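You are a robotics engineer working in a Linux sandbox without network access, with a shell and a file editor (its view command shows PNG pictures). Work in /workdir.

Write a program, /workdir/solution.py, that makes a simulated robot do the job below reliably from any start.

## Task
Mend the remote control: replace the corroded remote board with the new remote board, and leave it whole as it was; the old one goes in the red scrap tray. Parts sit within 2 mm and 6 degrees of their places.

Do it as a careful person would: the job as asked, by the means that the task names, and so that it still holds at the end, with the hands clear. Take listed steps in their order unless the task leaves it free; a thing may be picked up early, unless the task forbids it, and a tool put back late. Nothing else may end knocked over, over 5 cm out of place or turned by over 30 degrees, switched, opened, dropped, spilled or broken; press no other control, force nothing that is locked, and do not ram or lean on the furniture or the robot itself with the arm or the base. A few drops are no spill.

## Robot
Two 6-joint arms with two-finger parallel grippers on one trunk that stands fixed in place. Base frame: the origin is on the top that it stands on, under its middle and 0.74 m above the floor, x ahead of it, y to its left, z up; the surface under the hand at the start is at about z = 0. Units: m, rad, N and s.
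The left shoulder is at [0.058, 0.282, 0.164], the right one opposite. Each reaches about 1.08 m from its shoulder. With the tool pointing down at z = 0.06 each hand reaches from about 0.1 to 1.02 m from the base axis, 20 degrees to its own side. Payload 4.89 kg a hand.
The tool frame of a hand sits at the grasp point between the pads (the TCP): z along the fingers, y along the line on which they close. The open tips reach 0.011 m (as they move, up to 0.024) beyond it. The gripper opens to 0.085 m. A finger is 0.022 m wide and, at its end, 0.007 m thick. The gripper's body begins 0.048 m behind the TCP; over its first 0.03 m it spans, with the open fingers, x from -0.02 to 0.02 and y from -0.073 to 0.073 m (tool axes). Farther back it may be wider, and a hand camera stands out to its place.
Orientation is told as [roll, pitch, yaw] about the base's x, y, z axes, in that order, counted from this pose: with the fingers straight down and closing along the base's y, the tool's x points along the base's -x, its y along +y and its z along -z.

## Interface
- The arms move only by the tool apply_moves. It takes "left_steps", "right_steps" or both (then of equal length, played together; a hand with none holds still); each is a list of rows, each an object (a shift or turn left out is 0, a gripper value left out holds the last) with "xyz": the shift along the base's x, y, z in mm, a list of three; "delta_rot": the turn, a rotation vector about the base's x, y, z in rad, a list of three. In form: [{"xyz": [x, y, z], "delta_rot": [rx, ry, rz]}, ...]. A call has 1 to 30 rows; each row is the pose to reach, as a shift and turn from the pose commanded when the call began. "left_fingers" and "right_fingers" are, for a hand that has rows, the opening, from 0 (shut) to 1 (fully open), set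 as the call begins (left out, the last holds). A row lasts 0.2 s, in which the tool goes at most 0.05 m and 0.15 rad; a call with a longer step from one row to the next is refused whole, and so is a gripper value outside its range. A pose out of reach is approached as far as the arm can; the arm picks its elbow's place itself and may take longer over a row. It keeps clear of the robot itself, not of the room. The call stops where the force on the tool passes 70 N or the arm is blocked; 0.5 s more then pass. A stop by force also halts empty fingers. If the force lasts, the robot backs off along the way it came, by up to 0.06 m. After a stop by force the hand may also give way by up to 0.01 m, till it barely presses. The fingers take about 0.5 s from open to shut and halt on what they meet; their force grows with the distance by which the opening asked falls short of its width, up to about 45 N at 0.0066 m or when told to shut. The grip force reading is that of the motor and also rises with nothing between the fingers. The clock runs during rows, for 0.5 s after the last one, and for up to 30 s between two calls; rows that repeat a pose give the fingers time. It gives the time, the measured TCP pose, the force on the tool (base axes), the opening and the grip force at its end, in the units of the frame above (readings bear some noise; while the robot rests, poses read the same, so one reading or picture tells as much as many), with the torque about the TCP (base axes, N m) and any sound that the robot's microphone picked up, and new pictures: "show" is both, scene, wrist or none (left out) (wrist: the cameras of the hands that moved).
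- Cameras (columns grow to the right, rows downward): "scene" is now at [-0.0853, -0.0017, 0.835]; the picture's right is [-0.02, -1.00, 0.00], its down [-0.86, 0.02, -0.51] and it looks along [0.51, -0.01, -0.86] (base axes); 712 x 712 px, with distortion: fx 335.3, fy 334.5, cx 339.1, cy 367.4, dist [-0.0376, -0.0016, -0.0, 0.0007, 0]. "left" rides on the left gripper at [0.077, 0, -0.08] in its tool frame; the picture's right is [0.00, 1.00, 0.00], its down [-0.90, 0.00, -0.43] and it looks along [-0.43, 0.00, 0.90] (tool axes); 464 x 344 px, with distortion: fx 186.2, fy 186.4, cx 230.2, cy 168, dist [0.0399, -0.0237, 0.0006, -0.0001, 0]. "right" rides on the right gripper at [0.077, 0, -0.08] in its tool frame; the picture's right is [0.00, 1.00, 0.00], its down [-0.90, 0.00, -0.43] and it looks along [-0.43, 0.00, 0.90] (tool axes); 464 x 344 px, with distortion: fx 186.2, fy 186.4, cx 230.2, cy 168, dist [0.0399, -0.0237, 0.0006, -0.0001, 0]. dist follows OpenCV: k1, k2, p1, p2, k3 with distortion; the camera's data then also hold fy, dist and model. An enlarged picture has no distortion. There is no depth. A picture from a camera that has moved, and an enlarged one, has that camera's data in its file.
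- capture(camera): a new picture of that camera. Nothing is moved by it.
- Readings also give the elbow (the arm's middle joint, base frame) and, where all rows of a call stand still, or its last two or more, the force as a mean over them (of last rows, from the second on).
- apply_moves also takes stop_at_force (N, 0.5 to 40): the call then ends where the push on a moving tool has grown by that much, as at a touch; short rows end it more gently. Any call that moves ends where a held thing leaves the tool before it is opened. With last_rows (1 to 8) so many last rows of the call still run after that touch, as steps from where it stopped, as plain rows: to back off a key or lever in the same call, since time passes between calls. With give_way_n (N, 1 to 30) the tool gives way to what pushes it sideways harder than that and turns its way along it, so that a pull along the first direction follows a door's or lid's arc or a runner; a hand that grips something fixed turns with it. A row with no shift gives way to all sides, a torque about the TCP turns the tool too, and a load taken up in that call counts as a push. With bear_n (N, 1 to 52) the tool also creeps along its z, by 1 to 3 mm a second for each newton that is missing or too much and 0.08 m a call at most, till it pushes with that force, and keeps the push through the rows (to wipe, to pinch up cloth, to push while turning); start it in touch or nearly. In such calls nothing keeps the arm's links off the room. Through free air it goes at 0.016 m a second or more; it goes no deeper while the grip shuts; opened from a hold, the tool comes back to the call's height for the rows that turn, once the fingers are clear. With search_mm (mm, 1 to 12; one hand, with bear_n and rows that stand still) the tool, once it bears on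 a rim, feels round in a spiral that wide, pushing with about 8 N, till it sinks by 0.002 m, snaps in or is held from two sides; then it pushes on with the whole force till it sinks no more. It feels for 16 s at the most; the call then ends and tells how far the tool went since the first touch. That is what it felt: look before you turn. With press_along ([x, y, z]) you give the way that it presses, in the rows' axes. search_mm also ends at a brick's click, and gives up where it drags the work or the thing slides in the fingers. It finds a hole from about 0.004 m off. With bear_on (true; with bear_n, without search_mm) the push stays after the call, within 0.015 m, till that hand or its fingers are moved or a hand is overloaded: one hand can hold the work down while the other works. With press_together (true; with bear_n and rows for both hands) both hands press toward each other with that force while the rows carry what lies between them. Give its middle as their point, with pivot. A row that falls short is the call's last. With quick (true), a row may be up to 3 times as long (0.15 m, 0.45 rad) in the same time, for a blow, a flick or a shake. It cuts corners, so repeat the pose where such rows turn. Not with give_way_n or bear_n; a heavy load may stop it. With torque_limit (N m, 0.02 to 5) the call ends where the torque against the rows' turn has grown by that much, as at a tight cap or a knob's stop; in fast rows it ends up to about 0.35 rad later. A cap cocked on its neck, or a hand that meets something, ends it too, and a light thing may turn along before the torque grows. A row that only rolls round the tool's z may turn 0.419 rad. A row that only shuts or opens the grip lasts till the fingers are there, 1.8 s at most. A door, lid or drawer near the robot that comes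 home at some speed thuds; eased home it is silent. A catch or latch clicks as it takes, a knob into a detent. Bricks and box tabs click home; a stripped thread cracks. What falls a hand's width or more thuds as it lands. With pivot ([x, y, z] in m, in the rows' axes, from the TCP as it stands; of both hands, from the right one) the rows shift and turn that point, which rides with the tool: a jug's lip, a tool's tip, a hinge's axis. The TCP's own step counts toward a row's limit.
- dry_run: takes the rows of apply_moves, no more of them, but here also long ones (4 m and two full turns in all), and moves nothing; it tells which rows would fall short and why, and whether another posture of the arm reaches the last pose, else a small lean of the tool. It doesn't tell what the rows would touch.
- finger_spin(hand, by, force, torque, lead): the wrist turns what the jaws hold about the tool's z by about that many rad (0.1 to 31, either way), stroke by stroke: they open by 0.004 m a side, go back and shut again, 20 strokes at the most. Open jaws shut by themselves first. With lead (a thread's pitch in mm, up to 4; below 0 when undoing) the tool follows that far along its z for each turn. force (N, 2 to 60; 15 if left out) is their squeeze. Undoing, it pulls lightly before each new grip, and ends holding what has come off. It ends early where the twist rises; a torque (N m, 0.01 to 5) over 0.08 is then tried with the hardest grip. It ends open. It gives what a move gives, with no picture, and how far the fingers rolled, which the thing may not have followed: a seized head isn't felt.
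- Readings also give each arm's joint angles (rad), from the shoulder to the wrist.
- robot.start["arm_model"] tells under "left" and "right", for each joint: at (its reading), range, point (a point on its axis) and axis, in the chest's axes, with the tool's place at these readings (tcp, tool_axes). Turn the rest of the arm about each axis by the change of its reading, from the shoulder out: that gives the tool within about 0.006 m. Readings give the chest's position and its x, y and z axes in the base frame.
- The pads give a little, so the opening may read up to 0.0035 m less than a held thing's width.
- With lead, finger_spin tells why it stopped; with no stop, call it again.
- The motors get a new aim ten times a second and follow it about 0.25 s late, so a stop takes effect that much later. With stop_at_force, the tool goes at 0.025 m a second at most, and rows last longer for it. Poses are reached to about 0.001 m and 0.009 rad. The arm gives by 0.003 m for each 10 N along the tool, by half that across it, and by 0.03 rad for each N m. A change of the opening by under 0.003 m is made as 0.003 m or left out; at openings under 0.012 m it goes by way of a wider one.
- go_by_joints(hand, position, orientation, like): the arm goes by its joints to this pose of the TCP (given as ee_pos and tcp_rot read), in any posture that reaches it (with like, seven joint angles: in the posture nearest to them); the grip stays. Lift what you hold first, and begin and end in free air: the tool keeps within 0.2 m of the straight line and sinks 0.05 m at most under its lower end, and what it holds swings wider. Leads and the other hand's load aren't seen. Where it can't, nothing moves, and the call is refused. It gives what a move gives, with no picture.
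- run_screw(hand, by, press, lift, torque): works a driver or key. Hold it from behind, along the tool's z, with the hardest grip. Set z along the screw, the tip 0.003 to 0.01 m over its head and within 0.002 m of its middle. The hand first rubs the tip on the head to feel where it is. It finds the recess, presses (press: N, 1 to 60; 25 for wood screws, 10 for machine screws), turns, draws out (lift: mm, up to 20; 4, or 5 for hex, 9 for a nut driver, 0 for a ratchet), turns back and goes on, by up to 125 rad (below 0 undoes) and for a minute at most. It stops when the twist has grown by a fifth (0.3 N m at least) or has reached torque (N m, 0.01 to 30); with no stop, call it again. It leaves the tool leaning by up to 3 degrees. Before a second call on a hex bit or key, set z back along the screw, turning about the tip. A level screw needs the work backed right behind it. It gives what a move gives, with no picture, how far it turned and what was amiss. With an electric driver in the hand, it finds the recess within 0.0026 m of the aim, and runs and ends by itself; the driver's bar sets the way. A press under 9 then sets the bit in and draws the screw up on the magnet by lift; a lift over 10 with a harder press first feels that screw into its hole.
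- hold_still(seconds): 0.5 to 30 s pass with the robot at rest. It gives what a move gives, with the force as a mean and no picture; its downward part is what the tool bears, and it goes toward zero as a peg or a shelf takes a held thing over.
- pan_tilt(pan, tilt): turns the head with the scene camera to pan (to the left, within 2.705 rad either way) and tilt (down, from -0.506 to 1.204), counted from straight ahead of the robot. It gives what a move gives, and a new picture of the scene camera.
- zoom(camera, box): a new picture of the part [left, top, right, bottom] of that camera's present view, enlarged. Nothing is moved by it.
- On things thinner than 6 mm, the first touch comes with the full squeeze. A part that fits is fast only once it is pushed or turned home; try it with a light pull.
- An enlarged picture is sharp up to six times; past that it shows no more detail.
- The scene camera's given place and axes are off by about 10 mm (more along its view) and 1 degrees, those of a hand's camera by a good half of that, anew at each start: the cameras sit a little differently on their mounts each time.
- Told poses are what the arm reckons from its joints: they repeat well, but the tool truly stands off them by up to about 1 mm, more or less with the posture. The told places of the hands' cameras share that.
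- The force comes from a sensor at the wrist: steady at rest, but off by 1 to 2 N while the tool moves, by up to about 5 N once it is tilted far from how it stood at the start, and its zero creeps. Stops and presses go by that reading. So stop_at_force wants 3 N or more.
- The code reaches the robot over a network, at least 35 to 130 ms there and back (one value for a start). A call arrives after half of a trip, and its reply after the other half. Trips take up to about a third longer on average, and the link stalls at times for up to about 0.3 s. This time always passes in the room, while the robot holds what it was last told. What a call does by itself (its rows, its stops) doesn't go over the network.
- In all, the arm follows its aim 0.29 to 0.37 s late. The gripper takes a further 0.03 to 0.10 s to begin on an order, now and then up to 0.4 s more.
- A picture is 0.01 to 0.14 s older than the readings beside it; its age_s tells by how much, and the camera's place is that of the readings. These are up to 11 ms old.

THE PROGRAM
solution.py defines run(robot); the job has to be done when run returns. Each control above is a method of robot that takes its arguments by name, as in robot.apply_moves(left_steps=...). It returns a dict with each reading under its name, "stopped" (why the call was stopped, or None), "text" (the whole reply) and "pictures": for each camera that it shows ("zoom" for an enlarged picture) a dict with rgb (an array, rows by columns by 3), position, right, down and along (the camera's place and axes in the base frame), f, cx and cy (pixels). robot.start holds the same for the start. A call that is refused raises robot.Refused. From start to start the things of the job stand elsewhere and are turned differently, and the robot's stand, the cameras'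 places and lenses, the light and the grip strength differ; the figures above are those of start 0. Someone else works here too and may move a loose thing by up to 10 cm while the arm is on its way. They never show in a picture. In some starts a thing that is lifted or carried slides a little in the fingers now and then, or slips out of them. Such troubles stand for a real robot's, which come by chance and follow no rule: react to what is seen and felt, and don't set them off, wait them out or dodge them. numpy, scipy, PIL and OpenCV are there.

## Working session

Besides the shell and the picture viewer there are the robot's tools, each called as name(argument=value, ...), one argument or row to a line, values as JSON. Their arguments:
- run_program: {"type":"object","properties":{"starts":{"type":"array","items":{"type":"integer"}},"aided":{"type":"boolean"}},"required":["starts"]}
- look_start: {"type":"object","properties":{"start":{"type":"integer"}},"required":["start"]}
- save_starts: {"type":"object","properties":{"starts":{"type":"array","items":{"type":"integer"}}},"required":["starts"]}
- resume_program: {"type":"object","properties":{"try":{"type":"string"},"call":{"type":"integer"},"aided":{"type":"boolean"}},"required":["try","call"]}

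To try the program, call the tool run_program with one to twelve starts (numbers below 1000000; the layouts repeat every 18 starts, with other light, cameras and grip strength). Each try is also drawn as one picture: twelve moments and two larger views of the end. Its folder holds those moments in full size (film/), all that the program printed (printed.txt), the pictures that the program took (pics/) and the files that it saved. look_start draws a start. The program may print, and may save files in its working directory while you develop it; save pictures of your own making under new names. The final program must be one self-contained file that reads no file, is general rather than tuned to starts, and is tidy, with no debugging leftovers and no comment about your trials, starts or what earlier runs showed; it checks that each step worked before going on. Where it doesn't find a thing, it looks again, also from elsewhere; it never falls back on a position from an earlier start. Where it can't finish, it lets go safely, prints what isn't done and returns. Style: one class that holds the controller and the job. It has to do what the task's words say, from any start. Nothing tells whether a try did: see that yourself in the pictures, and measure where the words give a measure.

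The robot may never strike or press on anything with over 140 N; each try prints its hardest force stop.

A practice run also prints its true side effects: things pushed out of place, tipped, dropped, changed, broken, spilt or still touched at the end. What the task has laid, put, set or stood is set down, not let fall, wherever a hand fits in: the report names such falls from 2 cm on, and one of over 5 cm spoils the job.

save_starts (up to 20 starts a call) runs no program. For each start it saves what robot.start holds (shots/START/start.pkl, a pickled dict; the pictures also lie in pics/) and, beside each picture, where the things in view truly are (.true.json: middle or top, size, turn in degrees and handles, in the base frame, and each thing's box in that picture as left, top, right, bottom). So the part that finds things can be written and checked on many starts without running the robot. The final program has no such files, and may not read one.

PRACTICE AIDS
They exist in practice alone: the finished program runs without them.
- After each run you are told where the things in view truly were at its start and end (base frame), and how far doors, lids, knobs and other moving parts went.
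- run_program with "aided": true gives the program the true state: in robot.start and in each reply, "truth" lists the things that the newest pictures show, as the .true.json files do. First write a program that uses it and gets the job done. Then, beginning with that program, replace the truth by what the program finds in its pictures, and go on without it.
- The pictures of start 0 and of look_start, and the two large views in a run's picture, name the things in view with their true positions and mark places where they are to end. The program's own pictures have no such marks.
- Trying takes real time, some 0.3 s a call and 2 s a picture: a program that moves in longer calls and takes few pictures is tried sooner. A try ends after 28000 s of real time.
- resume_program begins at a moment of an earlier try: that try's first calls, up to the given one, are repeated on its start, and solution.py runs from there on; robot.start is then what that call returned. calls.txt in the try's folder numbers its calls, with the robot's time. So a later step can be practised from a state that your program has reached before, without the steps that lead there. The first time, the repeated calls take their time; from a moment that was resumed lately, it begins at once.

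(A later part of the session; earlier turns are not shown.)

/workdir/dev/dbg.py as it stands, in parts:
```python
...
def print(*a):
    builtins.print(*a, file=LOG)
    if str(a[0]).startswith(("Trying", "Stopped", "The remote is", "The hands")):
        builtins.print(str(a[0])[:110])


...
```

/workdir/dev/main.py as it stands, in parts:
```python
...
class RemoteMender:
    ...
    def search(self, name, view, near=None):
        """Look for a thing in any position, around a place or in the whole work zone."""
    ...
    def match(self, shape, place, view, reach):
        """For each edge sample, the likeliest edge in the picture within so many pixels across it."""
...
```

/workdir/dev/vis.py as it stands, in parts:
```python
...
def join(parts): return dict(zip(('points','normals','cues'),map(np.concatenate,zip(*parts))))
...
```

```bash
cd /workdir; python3 - <<'E'
import re,glob
for r in (22,26,31,33):
  for d in sorted(glob.glob(f'/workdir/runs/{r:03d}_start*'),key=lambda d:int(d.split('start')[1])):
    out=[];last=None
    for l in open(d+'/log.txt'):
        if re.search(r'left_fingers',l): last=None
        m=re.match(r' HOLD \[([^]]*)\] (.*?) at',l)
        if m:
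            v=[float(x) for x in m.group(1).split()]
            if last!=m.group(2): out.append('|'+m.group(2)[0]); last=m.group(2)
            out.append(f"{v[2]:.0f}")
    print(d[-11:],' '.join(out)[:150])
E
```

```text
/022_start0 |f 25 25 |k 23 24 |o 21 21 21 |n 21 21 20 |k 23 24 |f 26 26 26
/022_start3 |f 25 25 |o 20 21 21 |n 20 20 20 |k 24 23
/022_start4 |f 25 25 |k 23 23 |k 23 24 |o 21 |o 23 |o 24 24 24 |n 20 21 20 |k 22 22 |f 28 28
/022_start6 |f 25 23 25 |k 23 24 |o 21 21 21 |n 20 19 19 |k 23 22 22 22 22 22 23 24 24 |f 25 24
/022_start7 |f 25 25 |k 24 24 |k 24 |o 20 21 20 |n 21 21 20 21 21 21 |k 23 23 |f 25 25 25 25 24 25 28 28 28 28 28 28 28 28 28 28 28 28 28 28 28 28 28 28 28 28 28
/022_start9 |f 24 25 |k 23 23 |o 22 21 21 |n 20 21 20 |k 24 23 |f 25 25
/026_start1 |f 24 27 28 |k 23 23 |o 22 21 22 |n 24 24 24 |k 22
/026_start3 |f 24 24 24 |k 23 23 |o 22 |o 24 24 23 |n 22 22 22 22 22 |k 22 22 22 |f 24 25 25 24 24 24
/026_start7 |f 26 25 25 |k 23 23 |o 22 22 22 |n 22 22 22 |k 22 22 22 |f 24 25 25
026_start10 |f 24 24 24 |k 22 22 |o 22 22
026_start11 |f 25 25 28 |k 23 23 |o 22
026_start12 |f 25 25 25 |k 23 23 |o 22 |o 24 24
026_start13 |f 24 24 24 |k 23 23 23 |o 22 22 22 |n 21 21 20 |k 23 23 |f 24 24 24
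026_start14 |f 24 24 24 |k 24 24 |o 21 22 22 |n 20 20 20 |k 22 21 |f 24 25 25 24 24 25
026_start15 |f 24 24 25 |k 23 23 23 |o 22 21 22 |n 22 23 22 |k 21 21 21
026_start16 |f 25 28 28 |k 23 23 |o 22 22 23 |n 24 24 24 |k 22 22 22 |f 25 25 25
/031_start1 |f 25 25 25 |k 28 28 28 |o 19 20 20 |n 19 19 19 |k 29 29 29 |f 24 25 25
/031_start2 |f 24 24 24 |k 29 29 |o 20 19 20 |n 19 19 19 |k 30 30 30 |f 24 25 25 25 25 24
031_start10 |f 25 25 25 |k 27 |k 30 30 |o 19 20 20 |n 19 19 19 |k 29 29 29 |f 25 25 25
031_start11 |f 25 25 |k 28 28 28 |o 20 20 20 |n 19 18 20 20 19 |k 28 |f 25 25
031_start12 |f 25 25 |k 29 31 25 19 14
031_start15 |f 24 24 24 |k 30 30 |o 20 20 20 |n 19 20 19 |k 28 28 28 |f 25 25 25
/033_start5 |f 25 25 25 25 |k 31 31 |o 19 20 20 |n 20 19 19 |k 30 30 30 |f 24 25 25
/033_start8 |f 25 25 25 25 |k 30 30 |o 20 20 20 |n 20 20 19 |k 28 29 28 |f 25 25 25
033_start12 |f 25 25 25 |k 30 32 |o 20 20 20 |n 18 18 18 |k 29
033_start17 |f 24 24 22 25 |k 30 30 30 |o 20 20 20 |n 19 18 18 |k 29 31 31 |k 29 30 30 |f 24 24 24
033_start18 |f 25 25 25 25 |k 30 30 30 |o 19 20 20 |n 19 19 19 |k 28 29 |k 30 30 30 |f 24 25 24
033_start19 |f 26 26 26 25 |k 31 31 |o 21 21 21 |n 20 19 19 |k 29 29 29 |f 25 26 26
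033_start20 |f 26 26 25 26 |k 30 30 30 |o 20 20 20 |n 19 20 19 |k 28 |k 27 29 30 |f 24 25 25
033_start21 |f 25 25 22 25 |k 30 31 |o 20 21 20 |n 20 19 19 |k 29 29 29 |f 25 25 25
```

```bash
cd /workdir; wc -l dev/main.py; sed -n 1,400p dev/main.py
```

```text
1039 dev/main.py
"""Mend the remote control: change its corroded board for the new one.

One hand holds the remote by its battery end while the other pulls the face plate off. That other
hand then moves the keypad aside, puts the old board in the scrap tray, fits the new board, the
keypad and the face plate, and presses the plate till it snaps. Things are found by fitting models
of their edges to the pictures; the working hand's camera is calibrated first.

Poses are 4 x 4 matrices in the base frame. A thing's origin is the middle of its underside, its x
runs along its length and its z points up. The remote's origin lies midway between its two pins,
and its x points to the battery end.
"""
from types import SimpleNamespace

import cv2
import numpy as np
from numpy.linalg import inv, norm
from scipy.optimize import least_squares
from scipy.spatial.transform import Rotation

MM = 0.001
FULL_OPENING = 0.0853
FINGERS_DOWN = np.diag([-1.0, 1.0, -1.0, 1.0])
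WORK_ZONE = (0.08, 0.62, -0.45, 0.48)
JOB_BOARD_THICKNESS = 7 * MM
CARRY_HEIGHT = 41 * MM
LOOK_HEIGHT = 52 * MM

SIZE = {name: np.array(size) * MM for name, size in {
    "job board": (600, 240, 0), "scrap tray": (170, 85, 18), "rest": (100, 20, 8),
    "remote": (185, 50, 30), "body": (185, 50, 27), "face plate": (143, 50, 11.9),
    "keypad": (130, 38, 2), "old board": (130, 38, 1.6), "new board": (130, 38, 1.6)}.items()}
BODY_MIDDLE = 20 * MM
BATTERY_END = 92 * MM
TRAY_FLOOR = 4 * MM
# Height of each part's underside over the body's, when the part is in its place.
SEAT = {"face plate": 13 * MM, "keypad": 20 * MM, "old board": 18.4 * MM, "new board": 18.4 * MM}
# How a part is gripped: the width between the faces that are held, the height of the fingertips
# over its underside, and the opening asked for. The soft keypad is held by its outer keys.
GRIP = {name: np.array(grip) * MM for name, grip in {
    "face plate": (50, 3.5, 40), "keypad": (31.4, 4, 17),
    "old board": (38, -4, 34), "new board": (38, -4, 34)}.items()}
KEY_PITCH = 14.5 * MM
FINGER_ROOM = 8 * MM

# Weights of red, green and blue whose sum rises from the inside of an edge to its outside.
CUES = {"pale": (-1, 0, 0), "black": (-0.9, 0, 1.3), "hole": (0.6, 0.4, 0),
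        "old board": (-0.15, -1, 0.45), "new board": (0, -1, 0.75),
        "pad on green": (-0.8, 1, 0), "pad on brown": (1, 0, -0.8), "red": (-1, 1, 0),
        "green": (1, -1, 0), "blue": (1, 0, -1), "yellow": (-0.5, -0.5, 1)}
# How far a fit may stray from its guess: along and about the thing's x, y and z.
STANDING = np.array([0.02, 0.02, 0.0002, 0.0005, 0.0005, 0.1])
LOOSE = np.array([0.02, 0.02, 0.01, 0.03, 0.03, 0.1])
LEANING = np.array([0.02, 0.02, 0.01, 0.3, 0.15, 0.1])
SAME_HEADING = np.array([0.005, 0.005, 0.0002, 0.0005, 0.0005, 0.002])


class RemoteMender:
    """The controller and the job. InterruptedError ends one attempt, RuntimeError the job."""

    def __init__(self, robot):
        self.robot = robot
        self.reply = robot.start
        self.aims = {hand: self.tool(hand) for hand in ("left", "right")}
        self.sounds = []
        self.shapes = self.build_shapes()
        self.places = {}
        self.floor = JOB_BOARD_THICKNESS
        self.hand, self.helper = "left", "right"
        self.mount, self.calibrated = np.eye(4), False
        self.held, self.in_hand = None, None
        self.misses = 0

    # ------------------------------------------------------------------ the job

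    def mend(self):
        steps = [
            ("find the parts", self.survey),
            ("calibrate the hand's camera", self.calibrate),
            ("take the face plate off", lambda: self.set_aside("face plate")),
            ("take the keypad out", lambda: self.set_aside("keypad")),
            ("put the old board in the scrap tray", self.scrap_old_board),
            ("fit the new board", lambda: self.fit_part("new board")),
            ("fit the keypad", lambda: self.fit_part("keypad")),
            ("snap the face plate on", self.close_up)]
        for index, (what, step) in enumerate(steps):
            try:
                self.persist(what, step)
            except (RuntimeError, self.robot.Refused) as error:
                print(f"Stopped: {error}.")
                print("Not done:", "; ".join(what for what, _ in steps[index:]))
                break
        else:
            print("The remote is mended, and the old board is in the scrap tray.")
        self.withdraw()

    def persist(self, what, step):
        for attempt in range(14):
            try:
                if self.held and attempt % 5 == 4:
                    self.put_down()
                return step()
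            except InterruptedError as upset:
                print(f"Trying again to {what}: {upset}.")
        raise RuntimeError(f"could not {what}")

    def survey(self):
        """Find everything from above, and give the work to the hand on the face plate's side."""
        self.park("left")
        self.park("right")
        names = ["job board", "remote", "new board", "scrap tray"]
        for view in self.overviews():
            for name in names:
                if name not in self.places:
                    self.search(name, view)
            if all(name in self.places for name in names):
                self.find_rests(view)
                break
        else:
            raise RuntimeError("cannot see the " + ", ".join(set(names) - set(self.places)))
        if self.places["remote"][1, 0] > 0:
            self.hand, self.helper = "right", "left"
        for name, place in self.places.items():
            self.accept(name, [(place, 1)], 0)
        self.first_sight = self.places["remote"]

    def set_aside(self, name):
        if "remote" in self.places:
            self.pull_face_plate()
        self.take(name)
        self.set_down(self.free_spot(name))
        self.locate(name)
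        if self.distance_to("body", self.footprint(name)).min() < 0:
            raise InterruptedError(f"the {name} still lies on the remote")

    def pull_face_plate(self):
        """The plate is snapped to a loose body, so the other hand holds the battery end down."""
        self.grasp("remote")
        remote = self.places["body"] = self.places["remote"]
        grip = self.aims[self.hand]
        lean = remote @ self.pose((BATTERY_END, 0, 14 * MM), (0, 0.4, 0))
        hold = self.tool_at(lean @ self.pose(turn=(0, 0, np.pi)), SIZE["body"][1])
        above = hold @ self.pose((0, 0, -0.09))
        try:
            self.move(self.helper, above, **self.fingers(self.helper, 0.066))
            self.move(self.helper, hold @ self.pose((0, 0, -0.025)))
            self.approach(self.helper, hold)
            if abs(self.set_fingers(self.helper, 0) - SIZE["body"][1]) > 4 * MM:
                raise InterruptedError("the battery end is not between the fingers")
            self.sounds.clear()
            for lift in np.arange(6, 25, 6) * MM:
                self.command(self.hand, self.raised(grip, lift), 0.008)
                if "pop" in self.sounds or self.lift_since(grip) > 15 * MM:
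                    del self.places["remote"]
                    for name in ("face plate", "keypad", "old board"):
                        self.places[name] = self.raised(remote, SEAT[name])
                    self.rise()
                    break
        finally:
            if "remote" in self.places:
                self.command(self.hand, grip, 0.01)
                self.let_go(GRIP["face plate"][0])
            self.set_fingers(self.helper, 0.066)
            self.command(self.helper, above, 0.1)
            self.park(self.helper)
        if "remote" in self.places:
            raise InterruptedError("the face plate did not come off")
        self.centre_camera()

    def scrap_old_board(self):
        if self.held is None and self.in_tray():
            return
        self.take("old board")
        self.locate("scrap tray")
        self.set_down(self.raised(self.places["scrap tray"], TRAY_FLOOR))
        if not self.in_tray():
            raise InterruptedError("the old board does not lie inside the tray")

    def in_tray(self):
        self.track("scrap tray", self.locate("old board"))
        outside = self.distance_to("scrap tray", self.footprint("old board")).max()
        return outside < -2 * MM and self.footprint("old board")[:, 2].max() < self.floor + TRAY_FLOOR + 5 * MM

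    def fit_part(self, name):
        self.lay_in(name, 3 * MM if name == "keypad" else 1.3 * MM)
        view = self.locate(name)
        if not self.refine("body", view, STANDING):
            self.locate("body")
        seat = self.raised(self.places["body"], SEAT[name])
        part = self.places[name] if name == "keypad" else self.facing(self.places[name], seat)
        error = self.apply(part, self.corners(name)) - self.apply(seat, self.corners(name))
        if norm(error[:, :2], axis=1).max() > 1.6 * MM or error[:, 2].max() > 1.3 * MM:
            raise InterruptedError(f"the {name} does not sit in its place")

    def lay_in(self, name, slack):
        """Lower a part on to its seat in the body; it may come to rest so much above it."""
        if self.held is None:
            self.locate("body")
        self.take(name)
        if not self.sight_body():
            self.locate("body")
            self.sight_body()
        # The face plate goes down a little clear of the battery cover, and the keys guide it home.
        seat = self.places["body"] @ self.pose((-MM if name == "face plate" else 0, 0, SEAT[name]))
        self.carry(self.raised(seat, 17 * MM))
        seen = self.look().shows_hold
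        if not seen or abs(self.in_hand[0, 3]) > 25 * MM or norm(self.in_hand[2, :2]) > 0.15:
            self.set_down(self.free_spot(name))
            raise InterruptedError(f"the {name} needed a better grip")
        for gap in (8.5 * MM, 4.5 * MM):
            self.approach(self.hand, self.tool_for(self.raised(seat, gap)))
        self.feel(self.tool_for(self.raised(seat, -2.5 * MM)))
        if self.held_pose()[2, 3] - seat[2, 3] > slack:
            raise InterruptedError(f"the {name} stopped short of its seat")
        self.let_go()

    def sight_body(self):
        """Held a little past its place, the load leaves the body's end in view right under the camera."""
        self.carry(self.places["body"] @ self.pose((0.023, 0, CARRY_HEIGHT)))
        return self.refine("body", self.look(), SAME_HEADING)

    def close_up(self):
        """Lay the face plate on, then press on its margins till it snaps and lies at its old height."""
        if "remote" not in self.places:
            self.lay_in("face plate", 3.2 * MM)
            self.places["remote"] = self.places["body"]
        home = self.floor + SEAT["face plate"] + SIZE["face plate"][2]
        for force in (32, 45):
            self.locate("remote")
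            self.touch_face_plate(self.places["remote"])
            self.stay(self.hand, 15, bear_n=force)
            self.move(self.hand, self.raised(self.tool(self.hand), 9 * MM), 0.03)
            if self.touch_face_plate(self.places["remote"]) < home + 0.8 * MM:
                return
        self.grasp("remote")
        self.places["body"] = self.places.pop("remote")
        raise InterruptedError("the face plate did not snap home")

    def withdraw(self):
        """Set down whatever is still held, and take both hands clear."""
        try:
            if self.held:
                self.put_down()
            self.park(self.hand)
            self.park(self.helper)
        except (InterruptedError, self.robot.Refused) as error:
            print(f"The hands could not be withdrawn: {error}.")

    # ------------------------------------------------------------------ handling parts

    def take(self, name):
        """End with the part in the hand at carrying height, and with its pose in the hand known."""
        if self.held is None:
            self.grasp(name)
        self.rise()
        self.look()

    def grasp(self, name):
        """Take a part by its sides; of the remote, that part is the face plate."""
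        part = "face plate" if name == "remote" else name
        width, depth, squeeze = GRIP[part]
        self.locate(name)
        along = self.grip_point(name)
        seated = name == "remote" or self.distance_to("body", self.footprint(name)).max() < 0
        if along is None or (self.misses % 4 == 3 and not seated):
            self.misses += 1
            self.drag_clear(name)
            raise InterruptedError(f"the {name} had to be drawn clear first")
        over = self.tool_at(self.lying(name) @ self.pose((along, 0, SIZE[part][2] + 6 * MM)), width)
        self.travel(self.raised(over, 11 * MM), opening=width + FINGER_ROOM)
        self.misses += 1
        self.approach(self.hand, over)
        if not self.refine(name, self.look(), LOOSE):
            raise InterruptedError(f"the {name} is no longer where it was")
        place, tips = self.lying(name), self.tip_height(name, along)
        grip = self.tool_at(place @ self.pose((along, 0, tips)), width)
        if depth < 0 and tips > -2 * MM:
            self.approach(self.hand, self.raised(grip, 2 * MM))
            self.feel(self.raised(grip, -3 * MM))
        else:
            self.approach(self.hand, grip)
        self.in_hand = inv(self.tool(self.hand)) @ place
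        if part == "keypad" and seated:
            # Squashed hard, its holes would clamp the pins, so it is eased off them first.
            self.set_fingers(self.hand, 24 * MM)
            self.command(self.hand, self.raised(grip, 6 * MM), 0.02)
        if self.set_fingers(self.hand, squeeze) > width + 2.5 * MM or not self.gripping():
            self.let_go(width)
            raise InterruptedError(f"the fingers did not close on the {part}")
        self.held, self.misses = part, 0

    def lying(self, name):
        """The pose of the part to be gripped. Seen about flat on a known surface, it lies exactly so."""
        if name == "remote":
            return self.raised(self.level(self.places[name]), SEAT["face plate"])
        if self.places[name][2, 2] < np.cos(0.05):
            return self.places[name]
        place = self.level(self.places[name])
        for level in (SEAT[name], 0, TRAY_FLOOR, SIZE["rest"][2], -JOB_BOARD_THICKNESS):
            if -2.2 * MM < place[2, 3] - self.floor - level < 1.2 * MM:
                place[2, 3] = self.floor + level
        return place

    def tip_height(self, name, along):
        """How high over a part's underside the fingertips have to stay, for what lies under them."""
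        if name == "remote":
            return GRIP["face plate"][1]
        width, depth, _ = GRIP[name]
        points = self.apply(self.lying(name), [
            (along + x * MM, side * (width / 2 + y * MM), 0)
            for x in (-12, -6, 0, 6, 12) for y in (1, 4, 8, 12) for side in (-1, 1)])
        return max(depth, (self.relief(points, name) - points[:, 2]).max() + 0.3 * MM)

    def grip_point(self, name):
        """Where along a part the fingers have room, if anywhere. After a miss, the next best point."""
        steps = np.array([0, -1, 1, -2, 2, -3, 3])
        points = (steps[:6] + 0.5) * KEY_PITCH if name == "keypad" else steps * 12 * MM
        highest = 7 * MM if name in ("remote", "face plate", "keypad") else 1.5 * MM
        points = [along for along in points if self.tip_height(name, along) < highest]
        return points[self.misses // 2 % len(points)] if points else None

    def drag_clear(self, name):
        """Press on a part with shut fingers and draw it to where it lies flat, with room beside it."""
        place = self.lying(name)
        length, width, height = SIZE[name]
        outline = self.footprint(name)
        needed = np.vstack([self.apply(self.level(place), self.grid(*size))
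                            for size in ((length + 8 * MM, width + 8 * MM), (0.04, width + 0.036))])

        def cost(shift):
            blocked = max((self.relief(outline + part * shift, name) - outline[:, 2] > 3 * MM).mean()
                          for part in (0.2, 0.4, 0.6, 0.8))
            ground = self.relief(needed + shift, name)
            return 3 * blocked + np.mean(np.abs(ground - np.median(ground)) > MM) + 0.5 * norm(shift)

        shift = min((far * np.array([np.cos(angle), np.sin(angle), 0])
                     for far in np.arange(0.02, 0.13, 0.015) for angle in np.arange(24) * np.pi / 12), key=cost)
        top = self.tool_at(self.level(place @ self.pose((0, 0, height))), 0)
        self.travel(self.raised(top, 16 * MM), opening=0)
        if self.feel(self.raised(top, -10 * MM)):
            self.command(self.hand, self.pose(shift) @ self.aims[self.hand], 0.012, bear_n=4)
            self.places[name] = self.pose(shift) @ place
        self.rise()

    def set_down(self, place):
        self.carry(self.raised(place, 24 * MM))
        self.look()
        self.approach(self.hand, self.tool_for(self.raised(place, 6 * MM)))
        self.feel(self.tool_for(self.raised(place, -3 * MM)))
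        self.let_go()

    def put_down(self):
        """Lower the load on to whatever lies under it, and leave it there."""
        self.feel(self.raised(self.tool(self.hand), -0.08), speed=0.012)
        self.let_go()

    def let_go(self, width=None):
        if self.held:
            self.places[self.held], width = self.held_pose(), GRIP[self.held][0]
        self.held = None
        self.set_fingers(self.hand, width + FINGER_ROOM)
        self.rise()

    def gripping(self):
        if self.reply[f"{self.hand}_grip_force"] < 3:
            self.stay(self.hand)
        return self.reply[f"{self.hand}_grip_force"] >= 3

    def shallow(self):
        """Whether the fingertips barely reach down over the sides of the part they hold."""
        tips = self.in_hand[2, 3] - self.tip_reach(self.opening(self.hand))
        return tips > GRIP[self.held][1] + 3 * MM

    def check_grip(self):
        if not self.gripping():
            name, place = self.held, self.level(self.held_pose())
            place[2, 3] = self.floor
            self.places[name], self.held = place, None
            raise InterruptedError(f"the {name} slipped out of the fingers")

    def free_spot(self, name):
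        """A place near the remote with room for the part and the fingers, on a rest if one is free."""
        rests = [key for key in self.places if key.startswith("rest")]
        board, body = self.places["job board"], self.places["body"]
        height = SIZE["rest"][2] if name == "keypad" else 0
        spots = [(self.places[key] @ self.pose((x, 0, height)), key)
                 for key in rests for x in (0, -8 * MM, 8 * MM, -14 * MM, 14 * MM)]
        spots += [(board @ self.pose((x, y, 0)), None)
                  for x in np.arange(-0.22, 0.221, 0.02) for y in np.arange(-0.09, 0.091, 0.015)]
        outline = self.grid(*SIZE[name][:2])
        fingers = self.grid(0.03, SIZE[name][1] + 0.03)

        def cost(spot):
            place, rest = spot
            points = self.apply(place, np.vstack([outline, fingers]))
            others = set(self.places) - {"job board", name, rest}
            room = min(self.distance_to(other, points).min() for other in others)
            margin = -self.distance_to("job board", self.apply(place, outline)).max()
            tight = max(0, 12 * MM - room) + max(0, 6 * MM - margin)
            shift = norm((place - self.places[rest])[:2, 3]) if rest else 0.1
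            return 100 * tight + 5 * shift + norm((place - body)[:2, 3])
```

```bash
cd /workdir; sed -n 400,760p dev/main.py
```

```text
            return 100 * tight + 5 * shift + norm((place - body)[:2, 3])

        place, rest = min(spots, key=cost)
        if rest:
            on_rest = inv(self.places[rest]) @ place
            self.locate(rest)
            place = self.places[rest] @ on_rest
        return place

    def touch_face_plate(self, remote):
        """Rest the fingertips on the plate's margins, and tell their height."""
        opening = SIZE["keypad"][1]
        top = self.raised(remote, SEAT["face plate"] + SIZE["face plate"][2])
        self.travel(self.tool_at(self.raised(top, 16 * MM), opening), opening=opening)
        self.approach(self.hand, self.tool_at(self.raised(top, 9 * MM), opening))
        if not self.feel(self.tool_at(self.raised(top, -15 * MM), opening)):
            raise InterruptedError("the fingers did not meet the face plate")
        return self.tool(self.hand)[2, 3] - self.tip_reach(self.opening(self.hand))

    # ------------------------------------------------------------------ moving

    def side(self):
        return 1 if self.hand == "left" else -1

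    def tool(self, hand):
        turn = Rotation.from_euler("xyz", self.reply[f"{hand}_tcp_rot"]).as_rotvec()
        return self.pose(self.reply[f"{hand}_ee_pos"], turn) @ FINGERS_DOWN

    def opening(self, hand):
        return self.reply[f"{hand}_gripper_width"]

    def held_pose(self):
        return self.tool(self.hand) @ self.in_hand

    def lift_since(self, start):
        return self.tool(self.hand)[2, 3] - start[2, 3]

    @staticmethod
    def tip_reach(opening):
        """How far the fingertips stand out past the TCP; they swing on links as they close."""
        return np.sqrt(0.057 ** 2 - (opening / 2 - 0.006) ** 2) - 0.033

    def tool_at(self, place, opening):
        """The tool pose that has the fingertips at a place, closing along its y."""
        return place @ self.pose((0, 0, self.tip_reach(opening))) @ FINGERS_DOWN

    def tool_for(self, place):
        """The tool pose that brings the held part to a place."""
        return place @ inv(self.in_hand)

    def command(self, hand, goal, speed, settle=1, **options):
        """Send a hand straight to a pose; tells why it stopped, if it did.

        Rows count from the pose last commanded, which no reading tells, so it is kept track of here.
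        """
        start = self.aims[hand]
        shift = goal[:3, 3] - start[:3, 3]
        turn = Rotation.from_matrix(goal[:3, :3] @ start[:3, :3].T).as_rotvec()
        count = int(max(norm(shift), 0.3 * norm(turn)) / (0.2 * speed)) + 1
        done = np.r_[np.arange(count + 1) / count, np.ones(settle)]
        for first in range(0, len(done) - 1, 30):
            options[f"{hand}_steps"] = [
                {"xyz": (shift * part / MM).tolist(), "delta_rot": (turn * part).tolist()}
                for part in done[first + 1:first + 31] - done[first]]
            self.reply = self.robot.apply_moves(**options)
            self.sounds += [word.strip(",.;") for line in self.reply["text"].splitlines()
                            if line.startswith("heard") for word in line.split()[1:]]
            if self.reply["stopped"]:
                break
        stop, tool = self.reply["stopped"] or "", self.tool(hand)
        error = self.vector(inv(goal) @ tool)
        if "row's line" in stop and norm(shift) > MM:
            part = (tool - start)[:3, 3] @ shift / (shift @ shift)
            self.aims[hand] = self.pose(start[:3, 3] + part * shift, part * turn)
            self.aims[hand][:3, :3] = self.aims[hand][:3, :3] @ start[:3, :3]
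        elif stop or norm(error[:3]) > 1.5 * MM:
            self.aims[hand] = tool
        else:
            self.aims[hand] = self.nudged(goal, error * (0.3 if norm(shift) > 0.02 else 0))
        return stop

    def met_on_way(self, hand, goal, speed, **options):
        """Move, watching over the load; tells whether the hand was stopped by something in its way."""
        for _ in range(4):
            stop = self.command(hand, goal, speed, **options)
            if self.held and hand == self.hand:
                self.check_grip()
            if "left the tool" not in stop:
                break
        return bool(stop)

    def move(self, hand, goal, speed=0.18, **options):
        if self.met_on_way(hand, goal, speed, **options):
            raise InterruptedError(self.reply["stopped"])

    def stay(self, hand, rows=1, **options):
        self.command(hand, self.aims[hand], 1, rows - 1, **options)

    @staticmethod
    def fingers(hand, opening):
        return {f"{hand}_fingers": min(opening / FULL_OPENING, 1)}

    def set_fingers(self, hand, opening):
        for _ in range(3):
            self.stay(hand, 4, **self.fingers(hand, opening))
            if not self.reply["stopped"]:
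                break
        return self.opening(hand)

    def feel(self, goal, speed=0.004):
        """Creep toward a pose; tells whether something was touched on the way."""
        return self.met_on_way(self.hand, goal, speed, stop_at_force=4)

    def approach(self, hand, goal):
        """Go slowly to a pose close to things, then ease out what the joints' dead band leaves."""
        unloaded = np.array(self.reply[f"{hand}_force"])
        self.move(hand, goal, 0.015, stop_at_force=7)
        for _ in range(4):
            if norm(self.reply[f"{hand}_force"] - unloaded) > 4:
                raise InterruptedError("the hand met something on its way")
            error = (self.tool(hand) - goal)[:3, 3]
            if np.abs(error).max() < 0.45 * MM:
                break
            self.aims[hand] = self.pose(0.5 * error) @ self.aims[hand]
            self.move(hand, goal)

    def lowest_point(self, tool):
        points = [self.apply(tool, (0, 0, self.tip_reach(0)))]
        if self.held:
            points += list(self.apply(tool @ self.in_hand, self.corners(self.held)))
        return min(point[2] for point in points)

    def clear(self, tool):
        """The tool pose, raised if need be till the fingers and their load pass over everything."""
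        height = self.floor + (CARRY_HEIGHT if self.held else LOOK_HEIGHT) - 3 * MM
        return self.raised(tool, max(0, height - self.lowest_point(tool)))

    def rise(self):
        for _ in range(3):
            aim = self.aims[self.hand]
            if self.clear(aim)[2, 3] - self.tool(self.hand)[2, 3] < 2 * MM:
                break
            self.met_on_way(self.hand, self.clear(aim), 0.04)

    def travel(self, goal, opening=None):
        self.rise()
        above = self.clear(goal)
        speed = 0.18 if self.held is None else 0.04 if self.shallow() else 0.1
        self.move(self.hand, above, speed, **(self.fingers(self.hand, opening) if opening else {}))
        if above[2, 3] > goal[2, 3] + MM:
            self.move(self.hand, goal, 0.025, stop_at_force=7)

    def carry(self, place):
        self.travel(self.tool_for(place))

    def park(self, hand):
        """Take a hand up and out to its own side, clear of the work and of the head's view."""
        goal = self.pose((0.5, 0.42 if hand == "left" else -0.45, 0.34)) @ FINGERS_DOWN
        aim = self.aims[hand]
        if aim[2, 3] < 0.32:
            self.move(hand, self.raised(aim, min(0.34 - aim[2, 3], 0.15)))
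        self.move(hand, goal)

    # ------------------------------------------------------------------ looking

    def calibrate(self):
        """Work out how the camera sits on the hand from views of the new board, then feel the height."""
        self.mount, self.calibrated = np.eye(4), False
        self.locate("new board")
        board, sights = self.level(self.places["new board"]), []
        for x, y, z, turn in ((30, 0, 45, 0), (20, 45, 65, 0.5), (-5, 35, 45, 1.5), (30, -50, 50, 0)):
            place = board @ self.pose(np.array([x, y * self.side(), z]) * MM, (0, 0, turn * self.side()))
            self.travel(self.tool_at(place, FULL_OPENING))
            view = self.look()
            if not self.track("new board", view):
                raise InterruptedError("the new board is no longer where it was")
            sights.append((view, self.match(self.shapes["new board"], self.places["new board"], view, 2)))

        def mount(x):
            along_tool = inv(view.told)[:3, :3] @ view.tool[:3, :3]
            return self.pose(along_tool @ (x[0], x[1], 0), x[2:5])

        def misfit(x):
            return np.concatenate([
                self.misfit(found, self.nudged(board, x[5:]), seen, seen.told @ mount(x))
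                for seen, found in sights])

        best = least_squares(misfit, np.zeros(11), loss="soft_l1", f_scale=0.3, x_scale=0.001)
        if np.percentile(np.abs(best.fun), 80) > 0.6:
            raise InterruptedError("the views of the new board disagree")
        self.mount, self.calibrated = mount(best.x), True
        self.places["new board"] = self.nudged(board, best.x[5:])
        self.measure_height()
        self.settle_survey()

    def measure_height(self):
        self.locate("remote", LOOSE)
        seen = self.places["remote"][2, 3]
        top = self.touch_face_plate(self.level(self.places["remote"]))
        self.rise()
        self.floor = top - SEAT["face plate"] - SIZE["face plate"][2]
        view = self.look()
        view.pose = self.raised(view.pose, self.floor - seen)
        self.mount = inv(view.told) @ view.pose
        for name in ("remote", "new board"):
            self.places[name] = self.raised(self.places[name], self.floor - seen)
        if not self.refine("remote", view, LOOSE):
            raise InterruptedError("the remote is no longer where it was")

    def centre_camera(self):
        """The held face plate lies midway between the fingers, which tells the camera's sideways error."""
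        view = self.look()
        if view.shows_hold:
            error = view.tool[:3, 1] * self.in_hand[1, 3]
            self.mount = inv(view.told) @ self.pose(-error) @ view.pose
            self.in_hand[1, 3] = 0

    def settle_survey(self):
        """The head's camera is off by a centimetre or so: move what it found by its error at the remote."""
        shift = (self.places["remote"] - self.first_sight)[:2, 3]
        for name, place in self.places.items():
            if name not in ("remote", "new board"):
                place[2, 3] = self.floor
                if norm(shift) < 0.04:
                    place[:2, 3] += shift

    def look(self):
        """A picture from the working hand; a held part's pose in the hand is measured anew in it."""
        self.stay(self.hand, show="wrist")
        view = self.view_of(self.reply["pictures"][self.hand], self.mount)
        view.tool, opening = self.tool(self.hand), self.opening(self.hand)
        half, tip = opening / 2, self.tip_reach(opening)
        for side in (np.array([1, 1, 1]), np.array([1, -1, 1])):
            view.boxes += [(view.tool, side * low, side * high) for low, high in (
                ((-0.012, half - 0.001, tip - 0.04), (0.012, half + 0.009, tip + 0.001)),
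                ((-0.014, half, tip - 0.06), (0.014, half + 0.027, tip - 0.024)),
                ((-0.02, 0.7 * half, -0.075), (0.02, 0.073, tip - 0.04)))]
        view.boxes.append((view.tool, (-0.038, -0.04, -0.075), (0.02, 0.04, -0.048)))
        if self.held:
            view.shows_hold = self.measure_hold(view)
            corner = SIZE[self.held] * (0.5, 0.5, 1) + (MM, MM, 0)
            view.boxes.append((self.held_pose(), corner * (-1, -1, 0), corner))
        return view

    def measure_hold(self, view):
        """Measure the held part's pose in the hand; tells whether its edges stood out well enough."""
        self.check_grip()
        shape, guess = self.shapes[self.held], self.held_pose()
        if self.held == "keypad":
            squash = min(1, self.opening(self.hand) / GRIP["keypad"][0])
            shape = SimpleNamespace(**{**vars(shape), "points": shape.points * (1, squash, 1)})
        found = self.find(shape, guess, view, (0.025, 0.002), [0], LOOSE)
        found += self.find_leaning(shape, found, view, (0.025, 0.002), [0])
        for place, quality in sorted(found, key=lambda hit: -hit[1]):
            if quality > 0.55 and abs(self.apply(inv(view.tool), place[:3, 3])[1]) < 4 * MM:
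                self.in_hand = inv(view.tool) @ place
                return True
        return False

    def locate(self, name, freedom=None):
        """Find a thing with the hand's camera; if it has gone, search for it first. Gives the view."""
        for attempt in range(5):
            place = self.level(self.places[name])
            place[2, 3] = self.floor
            if self.held:
                toward = np.sign(self.apply(inv(place), self.places["job board"][:3, 3])[1]) or 1
                beside = (SIZE[self.kind(name)][1] / 2 + 0.042) * toward * (-1) ** attempt
                self.carry(place @ self.pose((0.008, beside, CARRY_HEIGHT)))
            else:
                height = LOOK_HEIGHT + 0.02 * (attempt + (not self.calibrated))
                self.travel(self.tool_at(place @ self.pose((0.02, 0, height)), FULL_OPENING), FULL_OPENING)
            view = self.look()
            if self.track(name, view, freedom):
                return view
            if not self.search(name, view, self.places[name]) and attempt >= bool(self.held):
                self.search_from_above(name)
        raise RuntimeError(f"cannot find the {name}")

    def heading(self):
        return self.pose(turn=(0, 0, -self.side() * 1.2))

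    def search_from_above(self, name):
        if self.held:
            aside = self.level(self.places["body" if name == "scrap tray" else "scrap tray"])
            self.carry(self.raised(aside, CARRY_HEIGHT))
        else:
            self.park(self.hand)
        if not any(self.search(name, view) for view in self.overviews()):
            raise RuntimeError(f"cannot find the {name}")

    def overviews(self):
        """Enlarged pictures of the work zone from the head, turned a little further for each."""
        x0, x1, y0, y1 = WORK_ZONE
        for pan in (0.0, 0.25, -0.25):
            self.reply = self.robot.pan_tilt(pan=pan, tilt=1.1)
            whole = self.view_of(self.reply["pictures"]["scene"])
            pixels = self.project(whole, np.array([(x, y, 0) for x in (x0, x1) for y in (y0, y1)]))
            box = np.clip(np.r_[pixels.min(0), pixels.max(0)], 0, min(whole.image.shape[:2]))
            yield self.view_of(self.robot.zoom(camera="scene", box=box.astype(int).tolist())["pictures"]["zoom"])

    def heights(self, name):
        """The heights at which a thing may lie."""
        levels = (0, SIZE["rest"][2], SEAT["new board"], SIZE["body"][2]) if name in GRIP else (0,)
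        return [self.floor + level for level in levels]

    def search(self, name, view, near=None):
        """Look for a thing in any position, around a place or in the whole work zone."""
        x0, x1, y0, y1 = WORK_ZONE
        middle, span = ((x0 + x1) / 2, (y0 + y1) / 2), ((x1 - x0) / 2, (y1 - y0) / 2)
        if near is not None:
            middle, span = near[:2, 3], (0.13, 0.13)
        kind = self.kind(name)
        cell = 5 * MM if kind == "job board" else 2 * MM
        half = np.pi if kind == "remote" else np.pi / 2
        turns = np.arange(-half, half, 4 * cell / SIZE[kind][0]) + self.yaw(self.places.get(name, np.eye(4)))
        heights = self.heights(name) if near is not None else [np.mean(self.heights(name))]
        found = [hit for z in heights
                 for hit in self.find(self.shapes[kind], self.pose((*middle, z)), view, span, turns, LOOSE, cell, 6)]
        return self.accept(name, found + self.find_fallen(name, found, view), 0.55)

    def find_rests(self, view):
        board = self.places["job board"]
        found = self.find(self.shapes["rest"], board, view, SIZE["job board"][:2] / 2, [0], LOOSE, 1.5 * MM, 8)
        taken = [self.places["new board"]]
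        for place, quality in found:
            if quality > 0.7 and all(norm((place - other)[:2, 3]) > 0.06 for other in taken):
                taken.append(place)
        self.places.update({f"rest {index}": place.copy() for index, place in enumerate(taken)})

    def track(self, name, view, freedom=None):
        """Find a thing within a few centimetres of where it is thought to be."""
        if freedom is None:
            freedom = LOOSE if name in GRIP else STANDING
        guess, found = self.level(self.places[name]), []
        own = [] if freedom is STANDING else [guess[2, 3]]
        for z in own + self.heights(name):
            guess[2, 3] = z
            found += self.find(self.shapes[self.kind(name)], guess, view, (0.03, 0.03),
                               np.arange(-3, 4) * 0.025, freedom)
            if max(quality for _, quality in found) > 0.8:
                break
        return self.accept(name, found + self.find_fallen(name, found, view), 0.6)

    def find_fallen(self, name, found, view):
        """More fits of a loose part, which may have come to lean on something."""
        if name not in GRIP:
            return []
        return self.find_leaning(self.shapes[name], found, view, (0.012, 0.012), [-0.04, 0, 0.04])

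    def find_leaning(self, shape, found, view, span, turns):
        """Where no fit so far is good, more fits that begin from the best one, tipped this way and that."""
        guess, quality = max(found, key=lambda hit: hit[1])
        if quality > 0.8:
            return []
        tips = [(roll, 0) for roll in (0.2, -0.2, 0.5, -0.5)] + [(0, pitch) for pitch in (0.1, -0.1, 0.25, -0.25)]
        return [(place, quality - 0.04) for tip in tips for place, quality in self.find(
            shape, guess @ self.pose(turn=(*tip, 0)), view, span, turns, LEANING, count=2)]

    def refine(self, name, view, freedom):
        """Measure a thing afresh that should not have moved; fails if it has."""
        known = self.places[name]
```

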